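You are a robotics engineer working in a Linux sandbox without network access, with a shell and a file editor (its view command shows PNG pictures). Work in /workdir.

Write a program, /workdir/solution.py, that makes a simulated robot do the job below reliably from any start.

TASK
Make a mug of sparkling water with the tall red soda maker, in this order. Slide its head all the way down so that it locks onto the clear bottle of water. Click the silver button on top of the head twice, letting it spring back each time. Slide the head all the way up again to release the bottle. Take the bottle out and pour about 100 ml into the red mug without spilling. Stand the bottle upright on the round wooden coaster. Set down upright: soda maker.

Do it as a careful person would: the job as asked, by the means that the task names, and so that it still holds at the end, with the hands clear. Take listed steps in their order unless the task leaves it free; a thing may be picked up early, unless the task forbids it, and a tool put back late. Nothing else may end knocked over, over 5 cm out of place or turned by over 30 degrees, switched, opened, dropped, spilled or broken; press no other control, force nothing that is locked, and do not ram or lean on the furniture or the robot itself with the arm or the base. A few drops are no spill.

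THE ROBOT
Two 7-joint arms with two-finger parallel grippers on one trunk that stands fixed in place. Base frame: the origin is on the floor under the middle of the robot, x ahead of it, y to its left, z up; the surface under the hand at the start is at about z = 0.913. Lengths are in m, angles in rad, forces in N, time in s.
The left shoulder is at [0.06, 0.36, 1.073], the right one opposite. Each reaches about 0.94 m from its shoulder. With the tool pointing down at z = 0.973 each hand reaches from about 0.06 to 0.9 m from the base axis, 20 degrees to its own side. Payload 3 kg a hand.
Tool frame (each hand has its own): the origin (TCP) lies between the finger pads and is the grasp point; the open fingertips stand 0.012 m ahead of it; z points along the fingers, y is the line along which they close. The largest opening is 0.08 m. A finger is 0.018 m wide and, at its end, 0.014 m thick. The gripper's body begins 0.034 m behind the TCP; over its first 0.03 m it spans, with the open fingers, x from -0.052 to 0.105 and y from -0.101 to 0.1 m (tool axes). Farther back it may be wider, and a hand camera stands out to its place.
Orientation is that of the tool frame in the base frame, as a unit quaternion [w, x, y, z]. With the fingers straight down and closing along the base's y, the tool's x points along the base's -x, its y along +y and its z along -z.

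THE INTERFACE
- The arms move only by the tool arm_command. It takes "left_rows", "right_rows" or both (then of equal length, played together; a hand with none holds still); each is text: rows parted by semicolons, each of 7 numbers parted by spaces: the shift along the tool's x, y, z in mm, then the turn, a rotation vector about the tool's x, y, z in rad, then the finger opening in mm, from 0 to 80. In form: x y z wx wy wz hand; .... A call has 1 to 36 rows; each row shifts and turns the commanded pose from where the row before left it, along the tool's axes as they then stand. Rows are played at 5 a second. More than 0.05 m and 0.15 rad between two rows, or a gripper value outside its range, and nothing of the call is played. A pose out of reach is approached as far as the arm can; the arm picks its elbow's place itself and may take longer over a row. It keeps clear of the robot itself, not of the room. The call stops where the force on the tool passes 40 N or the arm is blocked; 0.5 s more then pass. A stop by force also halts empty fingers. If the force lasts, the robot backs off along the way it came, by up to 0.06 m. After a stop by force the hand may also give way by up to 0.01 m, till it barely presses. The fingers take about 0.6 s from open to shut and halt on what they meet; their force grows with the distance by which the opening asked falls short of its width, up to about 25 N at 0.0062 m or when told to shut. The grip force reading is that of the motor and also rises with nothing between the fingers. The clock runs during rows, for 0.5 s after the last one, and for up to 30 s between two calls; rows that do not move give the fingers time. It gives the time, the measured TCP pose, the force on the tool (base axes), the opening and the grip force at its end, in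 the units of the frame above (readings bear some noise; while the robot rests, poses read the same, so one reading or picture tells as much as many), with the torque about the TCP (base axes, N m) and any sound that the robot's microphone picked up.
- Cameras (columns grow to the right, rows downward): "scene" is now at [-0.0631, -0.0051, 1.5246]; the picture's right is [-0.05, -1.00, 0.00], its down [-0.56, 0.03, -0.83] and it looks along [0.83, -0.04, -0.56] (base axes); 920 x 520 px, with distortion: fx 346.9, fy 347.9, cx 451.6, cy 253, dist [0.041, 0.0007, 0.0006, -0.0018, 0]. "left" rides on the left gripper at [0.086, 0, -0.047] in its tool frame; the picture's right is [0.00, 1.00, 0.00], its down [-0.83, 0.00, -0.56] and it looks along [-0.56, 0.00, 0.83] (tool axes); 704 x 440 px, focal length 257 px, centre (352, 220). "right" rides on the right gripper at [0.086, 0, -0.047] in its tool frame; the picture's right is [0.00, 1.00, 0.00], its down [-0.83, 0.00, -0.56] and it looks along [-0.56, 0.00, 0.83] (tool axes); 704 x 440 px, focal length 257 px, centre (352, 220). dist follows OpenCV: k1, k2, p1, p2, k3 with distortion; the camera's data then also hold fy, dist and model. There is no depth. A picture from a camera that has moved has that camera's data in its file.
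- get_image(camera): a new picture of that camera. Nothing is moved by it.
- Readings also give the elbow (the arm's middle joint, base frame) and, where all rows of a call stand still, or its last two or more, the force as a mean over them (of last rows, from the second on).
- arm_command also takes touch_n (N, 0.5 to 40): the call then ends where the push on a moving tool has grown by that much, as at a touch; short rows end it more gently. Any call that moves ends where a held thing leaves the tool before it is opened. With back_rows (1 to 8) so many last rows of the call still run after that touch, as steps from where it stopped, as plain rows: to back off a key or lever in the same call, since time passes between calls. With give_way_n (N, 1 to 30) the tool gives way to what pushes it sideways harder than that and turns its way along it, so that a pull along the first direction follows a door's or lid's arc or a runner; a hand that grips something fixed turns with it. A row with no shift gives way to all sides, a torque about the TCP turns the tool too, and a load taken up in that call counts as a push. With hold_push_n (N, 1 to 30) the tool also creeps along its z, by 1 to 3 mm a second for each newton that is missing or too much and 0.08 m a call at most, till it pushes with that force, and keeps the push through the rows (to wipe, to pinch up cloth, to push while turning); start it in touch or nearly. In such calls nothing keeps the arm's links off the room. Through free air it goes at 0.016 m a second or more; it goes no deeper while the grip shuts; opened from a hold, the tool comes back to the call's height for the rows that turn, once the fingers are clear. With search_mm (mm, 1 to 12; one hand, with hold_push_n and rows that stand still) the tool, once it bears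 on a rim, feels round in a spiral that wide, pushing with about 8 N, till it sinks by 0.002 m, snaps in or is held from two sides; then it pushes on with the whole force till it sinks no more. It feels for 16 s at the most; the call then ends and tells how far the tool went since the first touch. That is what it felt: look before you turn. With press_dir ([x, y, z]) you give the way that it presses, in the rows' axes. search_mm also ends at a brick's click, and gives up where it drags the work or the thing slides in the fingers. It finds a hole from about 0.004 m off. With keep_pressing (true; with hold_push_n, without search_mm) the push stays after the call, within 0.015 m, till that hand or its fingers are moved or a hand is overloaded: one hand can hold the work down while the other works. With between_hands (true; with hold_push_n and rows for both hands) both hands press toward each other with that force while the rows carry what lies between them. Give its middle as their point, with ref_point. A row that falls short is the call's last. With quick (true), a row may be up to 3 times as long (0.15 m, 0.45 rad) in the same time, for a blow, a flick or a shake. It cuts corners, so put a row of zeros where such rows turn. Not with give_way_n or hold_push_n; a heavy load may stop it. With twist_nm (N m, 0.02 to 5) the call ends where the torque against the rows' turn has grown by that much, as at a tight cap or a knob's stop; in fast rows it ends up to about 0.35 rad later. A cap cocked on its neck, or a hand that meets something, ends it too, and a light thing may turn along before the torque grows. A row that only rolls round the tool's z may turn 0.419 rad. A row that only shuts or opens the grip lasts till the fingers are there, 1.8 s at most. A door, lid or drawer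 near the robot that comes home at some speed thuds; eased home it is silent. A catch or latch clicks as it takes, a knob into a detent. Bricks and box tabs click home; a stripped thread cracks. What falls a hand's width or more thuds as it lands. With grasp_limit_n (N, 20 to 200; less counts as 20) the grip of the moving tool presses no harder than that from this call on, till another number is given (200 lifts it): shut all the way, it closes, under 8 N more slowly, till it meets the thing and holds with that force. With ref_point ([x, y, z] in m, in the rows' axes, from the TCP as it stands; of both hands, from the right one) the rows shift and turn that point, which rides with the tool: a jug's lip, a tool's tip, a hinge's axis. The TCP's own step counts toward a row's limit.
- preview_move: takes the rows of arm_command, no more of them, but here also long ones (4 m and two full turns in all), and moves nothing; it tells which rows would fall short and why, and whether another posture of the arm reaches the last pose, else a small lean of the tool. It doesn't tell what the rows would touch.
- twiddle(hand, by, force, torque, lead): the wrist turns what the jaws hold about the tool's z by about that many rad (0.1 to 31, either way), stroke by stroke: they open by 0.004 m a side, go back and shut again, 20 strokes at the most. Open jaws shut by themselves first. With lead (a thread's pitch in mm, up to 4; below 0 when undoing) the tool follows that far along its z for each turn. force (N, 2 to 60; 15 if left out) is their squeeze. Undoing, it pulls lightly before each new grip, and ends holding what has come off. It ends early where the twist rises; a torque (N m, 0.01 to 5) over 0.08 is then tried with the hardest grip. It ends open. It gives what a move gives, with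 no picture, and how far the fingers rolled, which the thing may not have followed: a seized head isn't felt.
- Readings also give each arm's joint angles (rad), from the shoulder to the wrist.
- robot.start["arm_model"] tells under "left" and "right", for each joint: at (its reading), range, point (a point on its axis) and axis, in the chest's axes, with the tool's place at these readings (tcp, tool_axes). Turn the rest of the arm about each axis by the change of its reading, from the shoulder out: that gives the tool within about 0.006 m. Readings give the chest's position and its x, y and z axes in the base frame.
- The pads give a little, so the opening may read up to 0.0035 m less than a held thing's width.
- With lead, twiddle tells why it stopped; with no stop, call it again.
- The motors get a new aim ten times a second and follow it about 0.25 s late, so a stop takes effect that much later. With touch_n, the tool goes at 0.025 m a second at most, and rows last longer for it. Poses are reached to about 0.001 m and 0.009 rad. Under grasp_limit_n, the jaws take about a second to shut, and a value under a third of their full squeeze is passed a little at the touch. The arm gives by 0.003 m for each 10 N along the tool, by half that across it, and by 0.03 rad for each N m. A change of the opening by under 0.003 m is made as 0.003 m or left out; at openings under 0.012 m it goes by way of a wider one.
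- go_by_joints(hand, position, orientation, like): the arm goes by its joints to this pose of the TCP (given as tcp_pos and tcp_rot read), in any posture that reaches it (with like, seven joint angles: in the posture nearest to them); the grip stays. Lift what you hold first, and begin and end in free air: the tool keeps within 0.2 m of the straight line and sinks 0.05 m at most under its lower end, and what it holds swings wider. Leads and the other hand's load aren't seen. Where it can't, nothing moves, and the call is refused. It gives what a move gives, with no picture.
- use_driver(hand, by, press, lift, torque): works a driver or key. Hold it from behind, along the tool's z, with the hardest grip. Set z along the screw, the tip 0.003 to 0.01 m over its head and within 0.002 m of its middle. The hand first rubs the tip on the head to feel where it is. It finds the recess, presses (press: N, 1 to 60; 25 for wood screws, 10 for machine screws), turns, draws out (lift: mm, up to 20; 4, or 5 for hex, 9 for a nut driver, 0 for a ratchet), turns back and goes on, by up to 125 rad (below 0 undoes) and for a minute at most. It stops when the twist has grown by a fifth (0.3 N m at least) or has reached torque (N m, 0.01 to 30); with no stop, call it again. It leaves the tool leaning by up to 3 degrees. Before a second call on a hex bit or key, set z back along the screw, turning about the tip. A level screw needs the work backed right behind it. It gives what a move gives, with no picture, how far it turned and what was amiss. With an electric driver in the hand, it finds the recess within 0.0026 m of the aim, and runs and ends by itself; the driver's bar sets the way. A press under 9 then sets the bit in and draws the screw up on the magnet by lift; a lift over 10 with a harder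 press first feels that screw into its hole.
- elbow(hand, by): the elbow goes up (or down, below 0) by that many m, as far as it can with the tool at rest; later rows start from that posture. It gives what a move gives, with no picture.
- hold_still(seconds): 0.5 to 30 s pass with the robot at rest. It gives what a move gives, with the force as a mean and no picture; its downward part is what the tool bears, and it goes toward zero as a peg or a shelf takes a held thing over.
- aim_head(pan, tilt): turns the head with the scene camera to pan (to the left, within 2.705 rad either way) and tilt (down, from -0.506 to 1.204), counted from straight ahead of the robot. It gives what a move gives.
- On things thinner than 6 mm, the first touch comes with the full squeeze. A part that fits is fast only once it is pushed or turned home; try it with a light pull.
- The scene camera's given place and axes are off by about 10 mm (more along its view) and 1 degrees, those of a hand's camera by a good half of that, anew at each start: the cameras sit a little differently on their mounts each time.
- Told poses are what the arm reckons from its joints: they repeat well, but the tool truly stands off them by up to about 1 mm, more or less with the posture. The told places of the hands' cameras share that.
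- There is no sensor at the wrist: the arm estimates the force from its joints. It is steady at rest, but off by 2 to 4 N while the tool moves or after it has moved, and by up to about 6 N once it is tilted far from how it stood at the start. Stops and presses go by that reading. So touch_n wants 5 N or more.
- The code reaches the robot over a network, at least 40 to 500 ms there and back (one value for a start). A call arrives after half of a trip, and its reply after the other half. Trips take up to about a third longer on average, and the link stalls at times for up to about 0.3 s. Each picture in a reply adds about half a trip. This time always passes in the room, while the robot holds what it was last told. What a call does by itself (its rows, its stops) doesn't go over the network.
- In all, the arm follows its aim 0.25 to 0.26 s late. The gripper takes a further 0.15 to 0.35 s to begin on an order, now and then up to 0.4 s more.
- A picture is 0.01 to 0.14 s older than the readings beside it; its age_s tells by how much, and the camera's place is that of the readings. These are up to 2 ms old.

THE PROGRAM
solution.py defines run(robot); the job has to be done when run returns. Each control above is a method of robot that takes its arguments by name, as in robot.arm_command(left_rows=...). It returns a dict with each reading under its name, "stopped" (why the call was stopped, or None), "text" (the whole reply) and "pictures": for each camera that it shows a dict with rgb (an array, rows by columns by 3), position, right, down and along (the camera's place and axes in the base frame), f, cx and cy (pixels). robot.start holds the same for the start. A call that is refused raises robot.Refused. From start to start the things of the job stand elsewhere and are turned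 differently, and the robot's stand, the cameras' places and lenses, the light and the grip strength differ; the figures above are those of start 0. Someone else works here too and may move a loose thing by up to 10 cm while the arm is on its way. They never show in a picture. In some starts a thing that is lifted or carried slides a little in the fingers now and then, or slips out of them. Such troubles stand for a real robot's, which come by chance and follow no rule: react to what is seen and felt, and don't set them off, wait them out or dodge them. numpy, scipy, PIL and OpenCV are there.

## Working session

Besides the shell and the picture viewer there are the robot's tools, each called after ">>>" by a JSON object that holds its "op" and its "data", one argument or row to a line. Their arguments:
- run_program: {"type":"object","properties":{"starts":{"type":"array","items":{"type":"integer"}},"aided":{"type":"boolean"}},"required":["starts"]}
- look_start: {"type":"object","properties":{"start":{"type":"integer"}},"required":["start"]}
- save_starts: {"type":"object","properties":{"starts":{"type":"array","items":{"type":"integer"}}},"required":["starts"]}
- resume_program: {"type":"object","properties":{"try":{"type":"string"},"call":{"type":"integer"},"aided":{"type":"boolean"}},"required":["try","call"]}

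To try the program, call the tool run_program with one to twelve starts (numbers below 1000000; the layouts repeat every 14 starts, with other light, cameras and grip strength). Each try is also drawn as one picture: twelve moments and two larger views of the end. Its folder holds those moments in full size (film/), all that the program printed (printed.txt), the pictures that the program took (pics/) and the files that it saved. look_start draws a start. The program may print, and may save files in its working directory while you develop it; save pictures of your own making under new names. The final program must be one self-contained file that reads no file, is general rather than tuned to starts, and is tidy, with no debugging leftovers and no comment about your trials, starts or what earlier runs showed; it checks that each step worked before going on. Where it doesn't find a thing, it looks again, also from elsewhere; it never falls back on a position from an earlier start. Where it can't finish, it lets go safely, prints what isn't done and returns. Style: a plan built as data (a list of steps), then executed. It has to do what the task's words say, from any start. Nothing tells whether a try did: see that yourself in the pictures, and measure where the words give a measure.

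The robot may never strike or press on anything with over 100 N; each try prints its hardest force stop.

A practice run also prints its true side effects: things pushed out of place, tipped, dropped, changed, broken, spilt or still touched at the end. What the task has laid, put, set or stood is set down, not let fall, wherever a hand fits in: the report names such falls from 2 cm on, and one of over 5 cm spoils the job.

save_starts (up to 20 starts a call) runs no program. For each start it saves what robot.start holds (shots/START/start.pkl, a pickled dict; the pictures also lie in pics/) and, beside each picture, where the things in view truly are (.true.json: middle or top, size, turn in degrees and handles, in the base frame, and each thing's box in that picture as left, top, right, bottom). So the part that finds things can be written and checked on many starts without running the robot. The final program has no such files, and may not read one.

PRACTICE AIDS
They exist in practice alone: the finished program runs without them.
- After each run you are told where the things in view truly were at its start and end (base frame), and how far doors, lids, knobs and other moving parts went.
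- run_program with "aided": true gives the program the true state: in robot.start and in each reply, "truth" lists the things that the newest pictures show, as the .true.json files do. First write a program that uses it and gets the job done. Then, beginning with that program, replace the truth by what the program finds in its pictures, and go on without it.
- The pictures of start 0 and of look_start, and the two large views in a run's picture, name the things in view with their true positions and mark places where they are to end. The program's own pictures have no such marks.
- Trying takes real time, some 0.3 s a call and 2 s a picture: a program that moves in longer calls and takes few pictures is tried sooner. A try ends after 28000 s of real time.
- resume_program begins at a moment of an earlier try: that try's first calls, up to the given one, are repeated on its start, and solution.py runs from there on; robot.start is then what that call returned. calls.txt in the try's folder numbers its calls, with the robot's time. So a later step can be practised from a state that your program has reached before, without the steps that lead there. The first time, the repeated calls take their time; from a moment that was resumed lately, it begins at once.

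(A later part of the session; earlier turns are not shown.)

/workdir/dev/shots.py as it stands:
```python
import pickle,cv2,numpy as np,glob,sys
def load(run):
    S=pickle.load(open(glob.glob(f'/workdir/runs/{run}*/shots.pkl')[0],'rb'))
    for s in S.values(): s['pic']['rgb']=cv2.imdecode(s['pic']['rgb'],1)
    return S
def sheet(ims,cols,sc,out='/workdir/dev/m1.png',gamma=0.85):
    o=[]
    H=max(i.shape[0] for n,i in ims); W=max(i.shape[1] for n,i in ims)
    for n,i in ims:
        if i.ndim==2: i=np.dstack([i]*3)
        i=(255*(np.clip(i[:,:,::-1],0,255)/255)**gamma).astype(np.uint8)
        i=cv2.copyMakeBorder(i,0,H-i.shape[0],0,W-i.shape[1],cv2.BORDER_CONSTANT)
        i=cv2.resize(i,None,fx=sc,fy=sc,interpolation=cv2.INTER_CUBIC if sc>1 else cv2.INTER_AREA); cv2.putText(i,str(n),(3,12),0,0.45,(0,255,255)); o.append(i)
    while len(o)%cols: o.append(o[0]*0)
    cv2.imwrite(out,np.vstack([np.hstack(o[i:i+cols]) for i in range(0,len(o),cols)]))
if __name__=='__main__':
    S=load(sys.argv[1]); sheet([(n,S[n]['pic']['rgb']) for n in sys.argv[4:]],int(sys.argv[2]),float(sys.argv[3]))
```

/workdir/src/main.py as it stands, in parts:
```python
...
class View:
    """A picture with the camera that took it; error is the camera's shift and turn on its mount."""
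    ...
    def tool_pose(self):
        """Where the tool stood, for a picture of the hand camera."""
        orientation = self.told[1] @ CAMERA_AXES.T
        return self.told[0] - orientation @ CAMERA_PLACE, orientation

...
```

View /workdir/dev/m1.png

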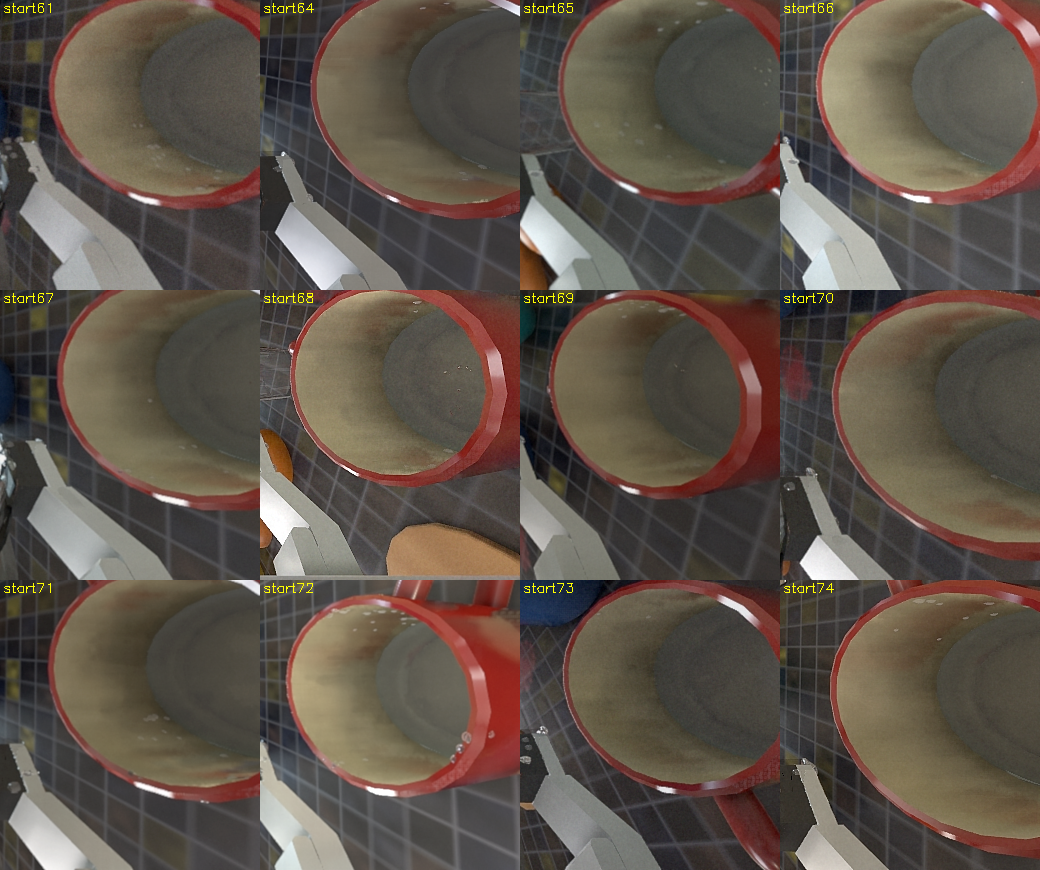

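>>> {"op": "run_program", "data": {
  "starts": [1075,1076,1077,1078,1079,1080,1081,1082,1083,1084,1085,1086]
}}

```text
start 1075: the program ran to its end; ended at 173 s after 106 calls; force stops 0; side effects: none; picture: runs/035_start1075/film.png
truly, at the start (base frame, m): soda maker head middle [0.786, -0.17, 1.266], slid to 0.0 (shut 0.0, open 0.083); soda maker button middle [0.78, -0.17, 1.297], slid to -0.0 (shut 0.0, open 0.004); soda maker bottle middle [0.78, -0.17, 1.043], turned -90.0 degrees; mug middle [0.302, -0.307, 0.961], turned -159.0 degrees; coaster middle [0.405, 0.044, 0.916], turned -162.0 degrees; batter jug middle [0.54, 0.444, 0.973], turned -120.0 degrees; waffle iron lid middle [0.768, 0.36, 0.995], turned to -0.0 degrees (shut 0.0, open 100.0); waffle iron switch middle [0.634, 0.339, 0.935], turned to 0.0 degrees (shut 0.0, open 38.0); citrus press lever middle [0.822, 0.06, 1.316], turned to -75.0 degrees (shut -75.0, open 0.0); lemon half middle [0.54, 0.25, 0.931], turned -90.0 degrees; water filter tap middle [0.774, 0.63, 1.094], turned to -0.0 degrees (shut 0.0, open 38.0); waffle iron middle [0.771, 0.36, 0.945], turned -90.0 degrees; water glass middle [0.57, 0.6, 0.963], turned -90.0 degrees; orange half middle [0.56, 0.16, 0.931], turned -90.0 degrees; filter tank middle [0.883, 0.63, 1.158], turned -90.0 degrees
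truly, at the end (base frame, m): soda maker head middle [0.786, -0.17, 1.266], slid to 0.0 (shut 0.0, open 0.083); soda maker button middle [0.78, -0.17, 1.297], slid to -0.0 (shut 0.0, open 0.004); soda maker bottle middle [0.406, 0.042, 1.029], turned -59.0 degrees; mug middle [0.302, -0.307, 0.961], turned -159.0 degrees; coaster middle [0.405, 0.044, 0.916], turned -162.0 degrees; batter jug middle [0.54, 0.444, 0.973], turned -120.0 degrees; citrus press lever middle [0.822, 0.06, 1.316], turned to -75.0 degrees (shut -75.0, open 0.0)
truly, parts that move: soda maker head slides from 0 (shut) to 83 (open) mm: 0 at the start, 0 to 83 on the way, 0 at the end; soda maker button slides from 0 (shut) to 4 (open) mm: -0 at the start, -0 to 4 on the way, -0 at the end; waffle iron lid turns from 0 (shut) to 100 (open) degrees: -0 at the start, -0 to -0 on the way, -0 at the end; waffle iron switch turns from 0 (shut) to 38 (open) degrees: 0 at the start, 0 to 0 on the way, 0 at the end; citrus press lever turns from -75 (shut) to 0 (open) degrees: -75 at the start, -75 to -75 on the way, -75 at the end; water filter tap turns from 0 (shut) to 38 (open) degrees: -0 at the start, -0 to -0 on the way, -0 at the end; coffee mill crank turns from 0 (shut) to 360 (open) degrees: -0 at the start, -0 to -0 on the way, -0 at the end
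The mug holds about 99 ml.
Done.

start 1076: the program ran to its end; ended at 163 s after 106 calls; force stops 0; side effects: none; picture: runs/035_start1076/film.png
truly, at the start (base frame, m): soda maker head middle [0.786, -0.17, 1.266], slid to 0.0 (shut 0.0, open 0.083); soda maker button middle [0.78, -0.17, 1.297], slid to -0.0 (shut 0.0, open 0.004); soda maker bottle middle [0.78, -0.17, 1.043], turned -90.0 degrees; mug middle [0.418, -0.091, 0.961], turned 0.0 degrees; coaster middle [0.368, 0.04, 0.916], turned 3.0 degrees; batter jug middle [0.541, 0.443, 0.973], turned -120.0 degrees; waffle iron lid middle [0.768, 0.36, 0.995], turned to -0.0 degrees (shut 0.0, open 100.0); waffle iron switch middle [0.634, 0.339, 0.935], turned to 0.0 degrees (shut 0.0, open 38.0); citrus press lever middle [0.822, 0.06, 1.316], turned to -75.0 degrees (shut -75.0, open 0.0); lemon half middle [0.54, 0.25, 0.931], turned -90.0 degrees; water filter tap middle [0.774, 0.63, 1.094], turned to -0.0 degrees (shut 0.0, open 38.0); waffle iron middle [0.772, 0.36, 0.945], turned -90.0 degrees; water glass middle [0.57, 0.6, 0.963], turned -90.0 degrees; orange half middle [0.56, 0.16, 0.931], turned -90.0 degrees; filter tank middle [0.883, 0.63, 1.158], turned -90.0 degrees
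truly, at the end (base frame, m): soda maker head middle [0.786, -0.171, 1.266], slid to 0.0 (shut 0.0, open 0.083); soda maker button middle [0.78, -0.171, 1.297], slid to -0.0 (shut 0.0, open 0.004); soda maker bottle middle [0.367, 0.038, 1.029], turned -63.0 degrees; mug middle [0.418, -0.091, 0.961], turned 0.0 degrees; coaster middle [0.368, 0.04, 0.916], turned 3.0 degrees; batter jug middle [0.541, 0.443, 0.973], turned -120.0 degrees; citrus press lever middle [0.822, 0.06, 1.316], turned to -75.0 degrees (shut -75.0, open 0.0)
truly, parts that move: soda maker head slides from 0 (shut) to 83 (open) mm: 0 at the start, 0 to 83 on the way, 0 at the end; soda maker button slides from 0 (shut) to 4 (open) mm: -0 at the start, -0 to 4 on the way, -0 at the end; waffle iron lid turns from 0 (shut) to 100 (open) degrees: -0 at the start, -0 to -0 on the way, -0 at the end; waffle iron switch turns from 0 (shut) to 38 (open) degrees: 0 at the start, 0 to 0 on the way, 0 at the end; citrus press lever turns from -75 (shut) to 0 (open) degrees: -75 at the start, -75 to -75 on the way, -75 at the end; water filter tap turns from 0 (shut) to 38 (open) degrees: -0 at the start, -0 to -0 on the way, -0 at the end; coffee mill crank turns from 0 (shut) to 360 (open) degrees: -0 at the start, -0 to -0 on the way, -0 at the end
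The mug holds about 101 ml.
Done.

start 1077: the program ran to its end; ended at 164 s after 106 calls; force stops 0; side effects: none; picture: runs/035_start1077/film.png
truly, at the start (base frame, m): soda maker head middle [0.836, 0.08, 1.266], slid to 0.0 (shut 0.0, open 0.083); soda maker button middle [0.83, 0.08, 1.297], slid to -0.0 (shut 0.0, open 0.004); soda maker bottle middle [0.83, 0.08, 1.043], turned -90.0 degrees; mug middle [0.423, -0.173, 0.961], turned 18.0 degrees; coaster middle [0.465, 0.073, 0.916], turned 76.0 degrees
truly, at the end (base frame, m): soda maker head middle [0.836, 0.08, 1.266], slid to 0.0 (shut 0.0, open 0.083); soda maker button middle [0.83, 0.08, 1.297], slid to -0.0 (shut 0.0, open 0.004); soda maker bottle middle [0.467, 0.073, 1.029], turned -98.0 degrees; mug middle [0.423, -0.173, 0.961], turned 18.0 degrees; coaster middle [0.465, 0.073, 0.916], turned 76.0 degrees; citrus press lever middle [0.872, 0.31, 1.316], turned to -75.0 degrees (shut -75.0, open 0.0)
truly, parts that move: soda maker head slides from 0 (shut) to 83 (open) mm: 0 at the start, 0 to 83 on the way, 0 at the end; soda maker button slides from 0 (shut) to 4 (open) mm: -0 at the start, -0 to 3.8 on the way, -0 at the end; citrus press lever turns from -75 (shut) to 0 (open) degrees: -75 at the start, -75 to -75 on the way, -75 at the end; coffee mill crank turns from 0 (shut) to 360 (open) degrees: -0 at the start, -0 to -0 on the way, -0 at the end
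The mug holds about 99 ml.
Done.

start 1078: the program ran to its end; ended at 159 s after 106 calls; force stops 0; side effects: none; picture: runs/035_start1078/film.png
truly, at the start (base frame, m): soda maker head middle [0.786, -0.17, 1.266], slid to 0.0 (shut 0.0, open 0.083); soda maker button middle [0.78, -0.17, 1.297], slid to -0.0 (shut 0.0, open 0.004); soda maker bottle middle [0.78, -0.17, 1.043], turned -90.0 degrees; mug middle [0.342, -0.189, 0.961], turned -87.0 degrees; coaster middle [0.415, 0.179, 0.916], turned -32.0 degrees; batter jug middle [0.541, 0.443, 0.973], turned -120.0 degrees; waffle iron lid middle [0.768, 0.36, 0.995], turned to -0.0 degrees (shut 0.0, open 100.0); waffle iron switch middle [0.634, 0.339, 0.935], turned to 0.0 degrees (shut 0.0, open 38.0); citrus press lever middle [0.822, 0.06, 1.316], turned to -75.0 degrees (shut -75.0, open 0.0); lemon half middle [0.54, 0.25, 0.931], turned -90.0 degrees; water filter tap middle [0.774, 0.63, 1.094], turned to -0.0 degrees (shut 0.0, open 38.0); waffle iron middle [0.772, 0.36, 0.945], turned -90.0 degrees; water glass middle [0.57, 0.6, 0.963], turned -90.0 degrees; orange half middle [0.56, 0.16, 0.931], turned -90.0 degrees; filter tank middle [0.883, 0.63, 1.158], turned -90.0 degrees
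truly, at the end (base frame, m): soda maker head middle [0.786, -0.17, 1.266], slid to 0.0 (shut 0.0, open 0.083); soda maker button middle [0.78, -0.17, 1.297], slid to -0.0 (shut 0.0, open 0.004); soda maker bottle middle [0.418, 0.18, 1.029], turned -32.0 degrees; mug middle [0.342, -0.189, 0.961], turned -87.0 degrees; coaster middle [0.415, 0.179, 0.916], turned -32.0 degrees; batter jug middle [0.541, 0.443, 0.973], turned -120.0 degrees; citrus press lever middle [0.822, 0.06, 1.316], turned to -75.0 degrees (shut -75.0, open 0.0)
truly, parts that move: soda maker head slides from 0 (shut) to 83 (open) mm: 0 at the start, 0 to 83 on the way, 0 at the end; soda maker button slides from 0 (shut) to 4 (open) mm: -0 at the start, -0 to 4 on the way, -0 at the end; waffle iron lid turns from 0 (shut) to 100 (open) degrees: -0 at the start, -0 to -0 on the way, -0 at the end; waffle iron switch turns from 0 (shut) to 38 (open) degrees: 0 at the start, 0 to 0 on the way, 0 at the end; citrus press lever turns from -75 (shut) to 0 (open) degrees: -75 at the start, -75 to -75 on the way, -75 at the end; water filter tap turns from 0 (shut) to 38 (open) degrees: -0 at the start, -0 to -0 on the way, -0 at the end; coffee mill crank turns from 0 (shut) to 360 (open) degrees: -0 at the start, -0 to -0 on the way, -0 at the end
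The mug holds about 99 ml.
Done.

start 1079: the program ran to its end; ended at 207 s after 117 calls; force stops 0; side effects: none; picture: runs/035_start1079/film.png
truly, at the start (base frame, m): soda maker head middle [0.786, -0.07, 1.266], slid to 0.0 (shut 0.0, open 0.083); soda maker button middle [0.78, -0.07, 1.297], slid to -0.0 (shut 0.0, open 0.004); soda maker bottle middle [0.78, -0.07, 1.043], turned -90.0 degrees; mug middle [0.295, -0.211, 0.961], turned -58.0 degrees; coaster middle [0.412, 0.222, 0.916], turned 157.0 degrees; citrus press lever middle [0.822, 0.16, 1.316], turned to -75.0 degrees (shut -75.0, open 0.0); waffle iron lid middle [0.768, 0.46, 0.995], turned to -0.0 degrees (shut 0.0, open 100.0); lemon half middle [0.54, 0.35, 0.931], turned -90.0 degrees; waffle iron switch middle [0.634, 0.439, 0.935], turned to 0.0 degrees (shut 0.0, open 38.0); batter jug middle [0.54, 0.544, 0.973], turned -120.0 degrees; orange half middle [0.56, 0.26, 0.931], turned -90.0 degrees; orange half middle [0.55, 0.17, 0.931], turned -90.0 degrees; waffle iron middle [0.771, 0.46, 0.945], turned -90.0 degrees
truly, at the end (base frame, m): soda maker head middle [0.786, -0.07, 1.266], slid to 0.0002 (shut 0.0, open 0.083); soda maker button middle [0.78, -0.07, 1.297], slid to -0.0 (shut 0.0, open 0.004); soda maker bottle middle [0.415, 0.224, 1.029], turned -51.0 degrees; mug middle [0.295, -0.211, 0.961], turned -58.0 degrees; coaster middle [0.412, 0.222, 0.916], turned 157.0 degrees; citrus press lever middle [0.822, 0.16, 1.316], turned to -75.0 degrees (shut -75.0, open 0.0)
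truly, parts that move: soda maker head slides from 0 (shut) to 83 (open) mm: 0 at the start, 0 to 83 on the way, 0.2 at the end; soda maker button slides from 0 (shut) to 4 (open) mm: -0 at the start, -0 to 3.6 on the way, -0 at the end; citrus press lever turns from -75 (shut) to 0 (open) degrees: -75 at the start, -75 to -75 on the way, -75 at the end; waffle iron lid turns from 0 (shut) to 100 (open) degrees: -0 at the start, -0 to -0 on the way, -0 at the end; waffle iron switch turns from 0 (shut) to 38 (open) degrees: 0 at the start, 0 to 0 on the way, 0 at the end; coffee mill crank turns from 0 (shut) to 360 (open) degrees: -0 at the start, -0 to -0 on the way, -0 at the end
The mug holds about 99 ml.
Done.

start 1080: the program ran to its end; ended at 169 s after 106 calls; force stops 0; side effects: none; picture: runs/035_start1080/film.png
truly, at the start (base frame, m): soda maker head middle [0.786, 0.03, 1.266], slid to 0.0 (shut 0.0, open 0.083); soda maker button middle [0.78, 0.03, 1.297], slid to -0.0 (shut 0.0, open 0.004); soda maker bottle middle [0.78, 0.03, 1.043], turned -90.0 degrees; mug middle [0.246, -0.196, 0.961], turned -107.0 degrees; coaster middle [0.433, 0.327, 0.916], turned -115.0 degrees; coffee mill hopper middle [0.81, -0.22, 1.171], turned -90.0 degrees; coffee mill crank middle [0.81, -0.348, 1.038], turned to -0.0 degrees (shut 0.0, open 360.0); coffee bean jar middle [0.62, -0.46, 0.973], turned -90.0 degrees; grounds cup middle [0.57, -0.25, 0.938], turned -90.0 degrees; teaspoon middle [0.558, -0.37, 0.918], turned -82.0 degrees; ground coffee glass middle [0.76, -0.43, 0.951], turned -90.0 degrees; mug middle [0.529, -0.593, 0.961], turned -130.0 degrees; water pitcher middle [0.564, -0.087, 0.998], turned -110.0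 degrees; coffee mill middle [0.83, -0.227, 1.029], turned -90.0 degrees
truly, at the end (base frame, m): soda maker head middle [0.786, 0.03, 1.266], slid to 0.0 (shut 0.0, open 0.083); soda maker button middle [0.78, 0.03, 1.297], slid to -0.0 (shut 0.0, open 0.004); soda maker bottle middle [0.432, 0.32, 1.029], turned -42.0 degrees; mug middle [0.246, -0.196, 0.961], turned -107.0 degrees; coaster middle [0.433, 0.327, 0.916], turned -115.0 degrees; citrus press lever middle [0.822, 0.26, 1.316], turned to -75.0 degrees (shut -75.0, open 0.0)
truly, parts that move: soda maker head slides from 0 (shut) to 83 (open) mm: 0 at the start, 0 to 83 on the way, 0 at the end; soda maker button slides from 0 (shut) to 4 (open) mm: -0 at the start, -0 to 3.6 on the way, -0 at the end; coffee mill crank turns from 0 (shut) to 360 (open) degrees: -0 at the start, -0 to -0 on the way, -0 at the end; citrus press lever turns from -75 (shut) to 0 (open) degrees: -75 at the start, -75 to -75 on the way, -75 at the end; waffle iron switch turns from 0 (shut) to 38 (open) degrees: 0 at the start, 0 to 0 on the way, 0 at the end; waffle iron lid turns from 0 (shut) to 100 (open) degrees: -0 at the start, -0 to -0 on the way, -0 at the end
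The mug holds about 96 ml.
Done.

start 1081: the program ran to its end; ended at 166 s after 106 calls; force stops 0; side effects: none; picture: runs/035_start1081/film.png
truly, at the start (base frame, m): soda maker head middle [0.786, 0.23, 1.266], slid to 0.0 (shut 0.0, open 0.083); soda maker button middle [0.78, 0.23, 1.297], slid to -0.0 (shut 0.0, open 0.004); soda maker bottle middle [0.78, 0.23, 1.043], turned -90.0 degrees; mug middle [0.392, 0.078, 0.961], turned 169.0 degrees; coaster middle [0.431, 0.328, 0.916], turned 172.0 degrees; mug middle [0.529, -0.393, 0.961], turned -130.0 degrees; coffee bean jar middle [0.62, -0.26, 0.973], turned -90.0 degrees; sponge middle [0.67, -0.4, 0.929]; coffee mill crank middle [0.81, -0.148, 1.038], turned to -0.0 degrees (shut 0.0, open 360.0); ground coffee glass middle [0.76, -0.23, 0.951], turned -90.0 degrees; teaspoon middle [0.558, -0.17, 0.918], turned -82.0 degrees; coffee mill hopper middle [0.81, -0.02, 1.171], turned -90.0 degrees
truly, at the end (base frame, m): soda maker head middle [0.786, 0.23, 1.266], slid to 0.0 (shut 0.0, open 0.083); soda maker button middle [0.78, 0.23, 1.297], slid to -0.0 (shut 0.0, open 0.004); soda maker bottle middle [0.434, 0.329, 1.029], turned -40.0 degrees; mug middle [0.392, 0.078, 0.961], turned 169.0 degrees; coaster middle [0.431, 0.328, 0.916], turned 172.0 degrees; citrus press lever middle [0.822, 0.46, 1.316], turned to -75.0 degrees (shut -75.0, open 0.0); press glass middle [0.56, 0.36, 0.956], turned -90.0 degrees
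truly, parts that move: soda maker head slides from 0 (shut) to 83 (open) mm: 0 at the start, 0 to 83 on the way, 0 at the end; soda maker button slides from 0 (shut) to 4 (open) mm: -0 at the start, -0 to 3.8 on the way, -0 at the end; coffee mill crank turns from 0 (shut) to 360 (open) degrees: -0 at the start, -0 to -0 on the way, -0 at the end; citrus press lever turns from -75 (shut) to 0 (open) degrees: -75 at the start, -75 to -75 on the way, -75 at the end
The mug holds about 99 ml.
Done.

start 1082: the program ran to its end; ended at 168 s after 107 calls; force stops 0; side effects: none; picture: runs/035_start1082/film.png
truly, at the start (base frame, m): soda maker head middle [0.836, -0.02, 1.266], slid to 0.0 (shut 0.0, open 0.083); soda maker button middle [0.83, -0.02, 1.297], slid to -0.0 (shut 0.0, open 0.004); soda maker bottle middle [0.83, -0.02, 1.043], turned -90.0 degrees; mug middle [0.34, -0.337, 0.961], turned -67.0 degrees; coaster middle [0.363, 0.103, 0.916], turned -95.0 degrees
truly, at the end (base frame, m): soda maker head middle [0.836, -0.02, 1.266], slid to 0.0 (shut 0.0, open 0.083); soda maker button middle [0.83, -0.02, 1.297], slid to -0.0 (shut 0.0, open 0.004); soda maker bottle middle [0.361, 0.104, 1.029], turned -79.0 degrees; mug middle [0.34, -0.337, 0.961], turned -67.0 degrees; coaster middle [0.363, 0.103, 0.916], turned -95.0 degrees; citrus press lever middle [0.872, 0.21, 1.316], turned to -75.0 degrees (shut -75.0, open 0.0)
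truly, parts that move: soda maker head slides from 0 (shut) to 83 (open) mm: 0 at the start, 0 to 83 on the way, 0 at the end; soda maker button slides from 0 (shut) to 4 (open) mm: -0 at the start, -0 to 4 on the way, -0 at the end; citrus press lever turns from -75 (shut) to 0 (open) degrees: -75 at the start, -75 to -75 on the way, -75 at the end; coffee mill crank turns from 0 (shut) to 360 (open) degrees: -0 at the start, -0 to -0 on the way, -0 at the end
The mug holds about 103 ml.
Done.

start 1083: the program ran to its end; ended at 154 s after 106 calls; force stops 0; side effects: none; picture: runs/035_start1083/film.png
truly, at the start (base frame, m): soda maker head middle [0.786, -0.07, 1.266], slid to 0.0 (shut 0.0, open 0.083); soda maker button middle [0.78, -0.07, 1.297], slid to -0.0 (shut 0.0, open 0.004); soda maker bottle middle [0.78, -0.07, 1.043], turned -90.0 degrees; mug middle [0.303, -0.231, 0.961], turned 175.0 degrees; coaster middle [0.254, -0.019, 0.916], turned -155.0 degrees; citrus press lever middle [0.822, 0.16, 1.316], turned to -75.0 degrees (shut -75.0, open 0.0); waffle iron lid middle [0.768, 0.46, 0.995], turned to -0.0 degrees (shut 0.0, open 100.0); lemon half middle [0.54, 0.35, 0.931], turned -90.0 degrees; waffle iron switch middle [0.634, 0.439, 0.935], turned to 0.0 degrees (shut 0.0, open 38.0); batter jug middle [0.54, 0.544, 0.973], turned -120.0 degrees; orange half middle [0.56, 0.26, 0.931], turned -90.0 degrees; orange half middle [0.55, 0.17, 0.931], turned -90.0 degrees; waffle iron middle [0.771, 0.46, 0.945], turned -90.0 degrees
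truly, at the end (base frame, m): soda maker head middle [0.786, -0.07, 1.266], slid to 0.0 (shut 0.0, open 0.083); soda maker button middle [0.78, -0.07, 1.297], slid to -0.0 (shut 0.0, open 0.004); soda maker bottle middle [0.253, -0.019, 1.029], turned -112.0 degrees; mug middle [0.303, -0.231, 0.961], turned 175.0 degrees; coaster middle [0.254, -0.019, 0.916], turned -155.0 degrees; citrus press lever middle [0.822, 0.16, 1.316], turned to -75.0 degrees (shut -75.0, open 0.0)
truly, parts that move: soda maker head slides from 0 (shut) to 83 (open) mm: 0 at the start, 0 to 83 on the way, 0 at the end; soda maker button slides from 0 (shut) to 4 (open) mm: -0 at the start, -0 to 3.6 on the way, -0 at the end; citrus press lever turns from -75 (shut) to 0 (open) degrees: -75 at the start, -75 to -75 on the way, -75 at the end; waffle iron lid turns from 0 (shut) to 100 (open) degrees: -0 at the start, -0 to -0 on the way, -0 at the end; waffle iron switch turns from 0 (shut) to 38 (open) degrees: 0 at the start, 0 to 0 on the way, 0 at the end; coffee mill crank turns from 0 (shut) to 360 (open) degrees: -0 at the start, -0 to -0 on the way, -0 at the end
The mug holds about 108 ml.
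Done.

start 1084: the program ran to its end; ended at 168 s after 103 calls; force stops 0; side effects: none; picture: runs/035_start1084/film.png
truly, at the start (base frame, m): soda maker head middle [0.786, -0.17, 1.266], slid to 0.0 (shut 0.0, open 0.083); soda maker button middle [0.78, -0.17, 1.297], slid to -0.0 (shut 0.0, open 0.004); soda maker bottle middle [0.78, -0.17, 1.043], turned -90.0 degrees; mug middle [0.387, -0.292, 0.961], turned 166.0 degrees; coaster middle [0.382, 0.167, 0.916], turned 177.0 degrees; batter jug middle [0.54, 0.444, 0.973], turned -120.0 degrees; waffle iron lid middle [0.768, 0.36, 0.995], turned to -0.0 degrees (shut 0.0, open 100.0); waffle iron switch middle [0.634, 0.339, 0.935], turned to 0.0 degrees (shut 0.0, open 38.0); citrus press lever middle [0.822, 0.06, 1.316], turned to -75.0 degrees (shut -75.0, open 0.0); lemon half middle [0.54, 0.25, 0.931], turned -90.0 degrees; water filter tap middle [0.774, 0.63, 1.094], turned to -0.0 degrees (shut 0.0, open 38.0); waffle iron middle [0.771, 0.36, 0.945], turned -90.0 degrees; water glass middle [0.57, 0.6, 0.963], turned -90.0 degrees; orange half middle [0.56, 0.16, 0.931], turned -90.0 degrees; filter tank middle [0.883, 0.63, 1.158], turned -90.0 degrees
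truly, at the end (base frame, m): soda maker head middle [0.786, -0.171, 1.266], slid to 0.0 (shut 0.0, open 0.083); soda maker button middle [0.78, -0.171, 1.297], slid to -0.0 (shut 0.0, open 0.004); soda maker bottle middle [0.386, 0.166, 1.029], turned -31.0 degrees; mug middle [0.387, -0.292, 0.961], turned 166.0 degrees; coaster middle [0.382, 0.167, 0.916], turned 177.0 degrees; batter jug middle [0.54, 0.444, 0.973], turned -120.0 degrees; citrus press lever middle [0.822, 0.06, 1.316], turned to -75.0 degrees (shut -75.0, open 0.0)
truly, parts that move: soda maker head slides from 0 (shut) to 83 (open) mm: 0 at the start, 0 to 83 on the way, 0 at the end; soda maker button slides from 0 (shut) to 4 (open) mm: -0 at the start, -0 to 3.5 on the way, -0 at the end; waffle iron lid turns from 0 (shut) to 100 (open) degrees: -0 at the start, -0 to -0 on the way, -0 at the end; waffle iron switch turns from 0 (shut) to 38 (open) degrees: 0 at the start, 0 to 0 on the way, 0 at the end; citrus press lever turns from -75 (shut) to 0 (open) degrees: -75 at the start, -75 to -75 on the way, -75 at the end; water filter tap turns from 0 (shut) to 38 (open) degrees: -0 at the start, -0 to -0 on the way, -0 at the end; coffee mill crank turns from 0 (shut) to 360 (open) degrees: -0 at the start, -0 to -0 on the way, -0 at the end
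The mug holds about 92 ml.
Done.

start 1085: the program ran to its end; ended at 165 s after 106 calls; force stops 0; side effects: none; picture: runs/035_start1085/film.png
truly, at the start (base frame, m): soda maker head middle [0.786, -0.07, 1.266], slid to 0.0 (shut 0.0, open 0.083); soda maker button middle [0.78, -0.07, 1.297], slid to -0.0 (shut 0.0, open 0.004); soda maker bottle middle [0.78, -0.07, 1.043], turned -90.0 degrees; mug middle [0.272, -0.131, 0.961], turned 152.0 degrees; coaster middle [0.331, 0.146, 0.916], turned -98.0 degrees
truly, at the end (base frame, m): soda maker head middle [0.786, -0.07, 1.266], slid to 0.0 (shut 0.0, open 0.083); soda maker button middle [0.78, -0.07, 1.297], slid to -0.0 (shut 0.0, open 0.004); soda maker bottle middle [0.333, 0.147, 1.029], turned -61.0 degrees; mug middle [0.272, -0.131, 0.961], turned 152.0 degrees; coaster middle [0.331, 0.146, 0.916], turned -98.0 degrees; citrus press lever middle [0.822, 0.16, 1.316], turned to -75.0 degrees (shut -75.0, open 0.0)
truly, parts that move: soda maker head slides from 0 (shut) to 83 (open) mm: 0 at the start, 0 to 83 on the way, 0 at the end; soda maker button slides from 0 (shut) to 4 (open) mm: -0 at the start, -0 to 3.5 on the way, -0 at the end; citrus press lever turns from -75 (shut) to 0 (open) degrees: -75 at the start, -75 to -75 on the way, -75 at the end; coffee mill crank turns from 0 (shut) to 360 (open) degrees: -0 at the start, -0 to -0 on the way, -0 at the end
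The mug holds about 105 ml.
Done.

start 1086: the program ran to its end; ended at 198 s after 106 calls; force stops 0; side effects: none; picture: runs/035_start1086/film.png
truly, at the start (base frame, m): soda maker head middle [0.786, 0.03, 1.266], slid to 0.0 (shut 0.0, open 0.083); soda maker button middle [0.78, 0.03, 1.297], slid to -0.0 (shut 0.0, open 0.004); soda maker bottle middle [0.78, 0.03, 1.043], turned -90.0 degrees; mug middle [0.261, -0.131, 0.961], turned -75.0 degrees; coaster middle [0.301, 0.347, 0.916], turned 151.0 degrees
truly, at the end (base frame, m): soda maker head middle [0.786, 0.03, 1.266], slid to 0.0 (shut 0.0, open 0.083); soda maker button middle [0.78, 0.03, 1.297], slid to -0.0 (shut 0.0, open 0.004); soda maker bottle middle [0.301, 0.347, 1.029], turned -8.0 degrees; mug middle [0.261, -0.131, 0.961], turned -75.0 degrees; coaster middle [0.301, 0.347, 0.916], turned 151.0 degrees; citrus press lever middle [0.822, 0.26, 1.316], turned to -75.0 degrees (shut -75.0, open 0.0)
truly, parts that move: soda maker head slides from 0 (shut) to 83 (open) mm: 0 at the start, 0 to 83 on the way, 0 at the end; soda maker button slides from 0 (shut) to 4 (open) mm: -0 at the start, -0 to 3.9 on the way, -0 at the end; citrus press lever turns from -75 (shut) to 0 (open) degrees: -75 at the start, -75 to -75 on the way, -75 at the end; coffee mill crank turns from 0 (shut) to 360 (open) degrees: -0 at the start, -0 to -0 on the way, -0 at the end; waffle iron switch turns from 0 (shut) to 38 (open) degrees: 0 at the start, 0 to 0 on the way, 0 at the end
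The mug holds about 103 ml.
Done.
```

```bash
cd /workdir; grep -l "leant\|spil\|fell\|drop" runs/035*/printed.txt; paste <(cut -c1-38 runs/035_start1079/calls.txt | sed -n '50,118p' | awk '{print $1,$2,$4}') <(cut -c1-38 runs/035_start1078/calls.txt | sed -n '50,118p'| awk '{print $1,$2,$4}') | tr '\t' '|' | tr '\n' ';'; echo; python - <<'E'
import sys,glob,os,numpy as np,cv2
sys.path.insert(0,'/workdir/dev'); sys.path.insert(0,'/workdir/src')
import geo, main as M
from shots import sheet
for p in sorted(glob.glob('/workdir/runs/035_start1079/pics/*_left.png'))[9:]:
    print(os.path.basename(p)[:3],np.round(M.View(geo.load(p)).tool_pose[0],3).tolist(),end='; ')
ims=[]
for d in sorted(glob.glob('/workdir/runs/035*')):
    vs=[M.View(geo.load(p)) for p in sorted(glob.glob(d+'/pics/*_left.png'))]
    tip=[v for v in vs if abs(v.tool_pose[1][2,0])<0.35 and abs(v.tool_pose[1][2,2])<0.5]
    a=tip[-1].rgb[150:440,444:704].astype(np.uint8); b=vs[-1].rgb[150:440,282:422].astype(np.uint8)
    ims.append((os.path.basename(d)[4:],cv2.resize(np.hstack([a,b]),None,fx=.8,fy=.8,interpolation=cv2.INTER_AREA)))
sheet(ims,4,1)
E
cmp src/main.py solution.py && cmp solution.py runs/035_start1086/solution.py && echo final-same
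```

```text
50 88.0 arm_command|50 73.4 arm_command;51 88.4 get_image|51 73.5 get_image;52 91.3 arm_command|52 75.7 arm_command;53 91.8 get_image|53 75.8 get_image;54 93.6 arm_command|54 77.1 arm_command;55 95.6 arm_command|55 78.8 arm_command;56 97.3 arm_command|56 80.0 arm_command;57 97.7 get_image|57 80.1 get_image;58 99.1 arm_command|58 83.0 arm_command;59 100.3 arm_command|59 84.1 aim_head;60 102.0 arm_command|60 84.2 get_image;61 103.5 arm_command|61 85.4 arm_command;62 103.8 get_image|62 87.6 arm_command;63 105.5 arm_command|63 87.7 get_image;64 105.9 get_image|64 90.2 arm_command;65 107.8 arm_command|65 92.0 arm_command;66 109.9 arm_command|66 93.2 arm_command;67 111.4 arm_command|67 93.3 get_image;68 111.8 get_image|68 97.1 arm_command;69 115.1 arm_command|69 97.2 get_image;70 116.5 aim_head|70 99.2 arm_command;71 116.9 get_image|71 99.3 get_image;72 118.6 arm_command|72 101.7 arm_command;73 121.7 arm_command|73 106.1 arm_command;74 123.2 arm_command|74 106.1 get_image;75 123.6 get_image|75 107.5 arm_command;76 126.0 arm_command|76 111.9 arm_command;77 127.5 arm_command|77 111.9 get_image;78 127.9 get_image|78 113.3 arm_command;79 132.1 arm_command|79 117.7 arm_command;80 132.4 get_image|80 117.8 get_image;81 135.1 arm_command|81 119.1 arm_command;82 135.5 get_image|82 123.5 arm_command;83 138.3 arm_command|83 123.5 get_image;84 143.0 arm_command|84 124.7 arm_command;85 143.4 get_image|85 129.1 arm_command;86 145.2 arm_command|86 129.2 get_image;87 150.0 arm_command|87 130.4 arm_command;88 150.3 get_image|88 132.0 arm_command;89 152.1 arm_command|89 135.2 arm_command;90 156.8 arm_command|90 136.0 arm_command;91 157.1 get_image|91 138.6 arm_command;92 158.9 arm_command|92 139.4 arm_command;93 163.6 arm_command|93 140.8 arm_command;94 164.0 get_image|94 140.8 get_image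;95 165.7 arm_command|95 142.9 arm_command;96 170.5 arm_command|96 144.7 arm_command;97 170.9 get_image|97 147.8 arm_command;98 172.5 arm_command|98 149.2 arm_command;99 174.4 arm_command|99 149.2 get_image;100 177.7 arm_command|100 151.0 arm_command;101 178.8 arm_command|101 151.1 get_image;102 182.3 arm_command|102 154.0 arm_command;103 183.4 arm_command|103 156.1 arm_command;104 185.1 arm_command|104 157.3 arm_command;105 185.5 get_image|105 158.4 aim_head;106 187.9 arm_command|106 158.5 get_image;107 190.0 arm_command|;108 193.1 arm_command|;109 194.8 arm_command|;110 195.2 get_image|;111 197.5 arm_command|;112 197.9 get_image|;113 201.3 arm_command|;114 203.7 arm_command|;115 205.3 arm_command|;116 206.7 aim_head|;117 207.1 get_image|;
064 [0.681, -0.104, 1.142]; 066 [0.764, -0.076, 1.142]; 071 [0.777, -0.072, 1.152]; 077 [0.779, -0.072, 1.151]; 080 [0.763, -0.078, 1.142]; 085 [0.777, -0.073, 1.151]; 093 [0.374, -0.072, 1.151]; 096 [0.312, -0.073, 1.262]; 099 [0.248, -0.107, 1.238]; 101 [0.272, -0.147, 1.152]; 105 [0.293, -0.162, 1.092]; 108 [0.293, -0.162, 1.093]; 112 [0.294, -0.162, 1.093]; 116 [0.293, -0.165, 1.094]; 119 [0.292, -0.165, 1.094]; 129 [0.349, 0.142, 1.247]; 135 [0.411, 0.217, 1.129]; 137 [0.352, 0.14, 1.128]; final-same
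```

View /workdir/dev/m1.png

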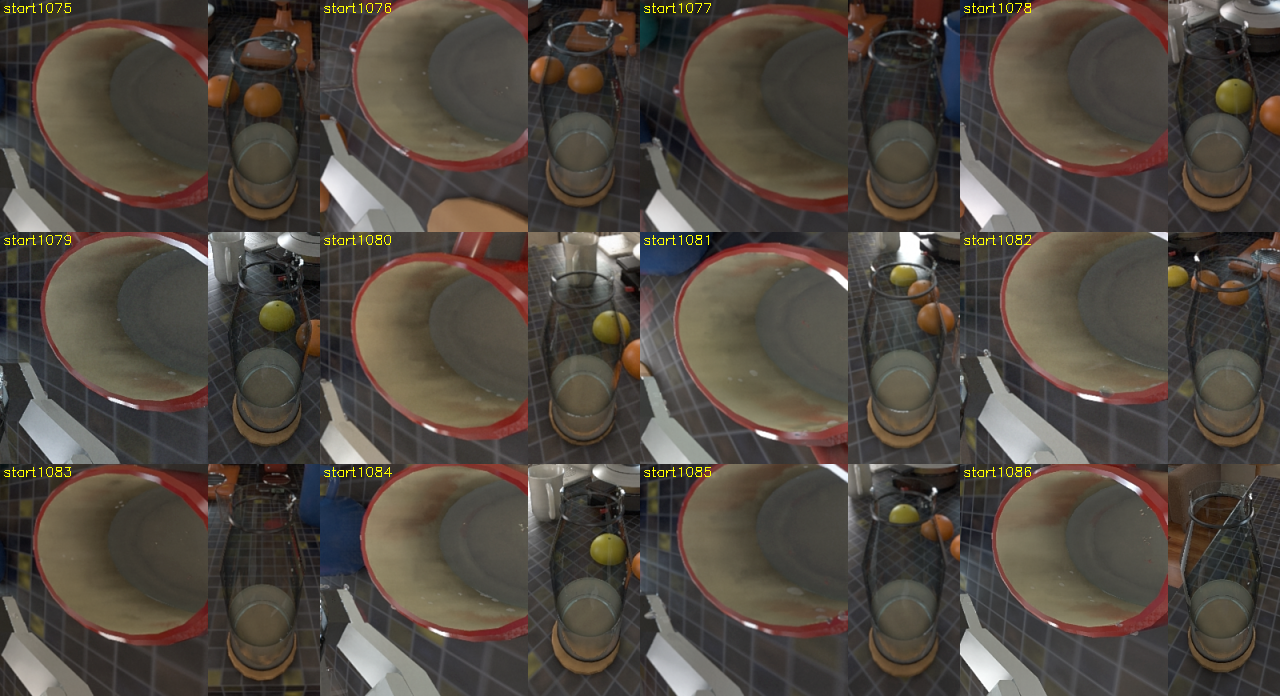

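```bash
cd /workdir; python - <<'E'
import sys,numpy as np,cv2
sys.path.insert(0,'/workdir/dev'); sys.path.insert(0,'/workdir/src')
import geo
from shots import sheet
sheet([(n,cv2.resize(np.asarray(geo.load(f'/workdir/runs/035_start1079/pics/{n}_left.png')['rgb'])[230:440,232:472].astype(np.uint8),None,fx=1.7,fy=1.7,interpolation=cv2.INTER_CUBIC)) for n in('071','085')],2,1)
E
```

```text
(no output)
```

View /workdir/dev/m1.png

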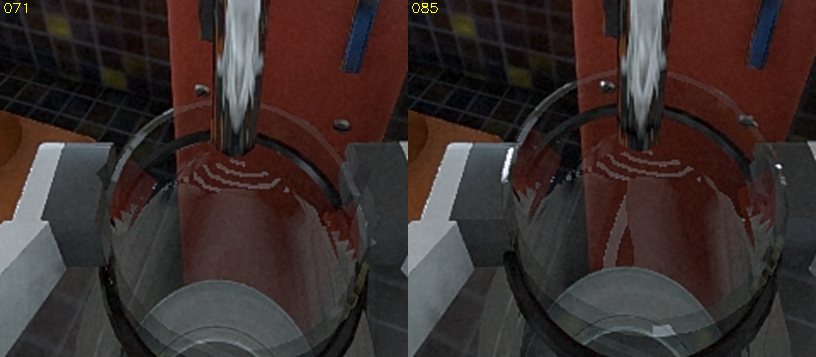

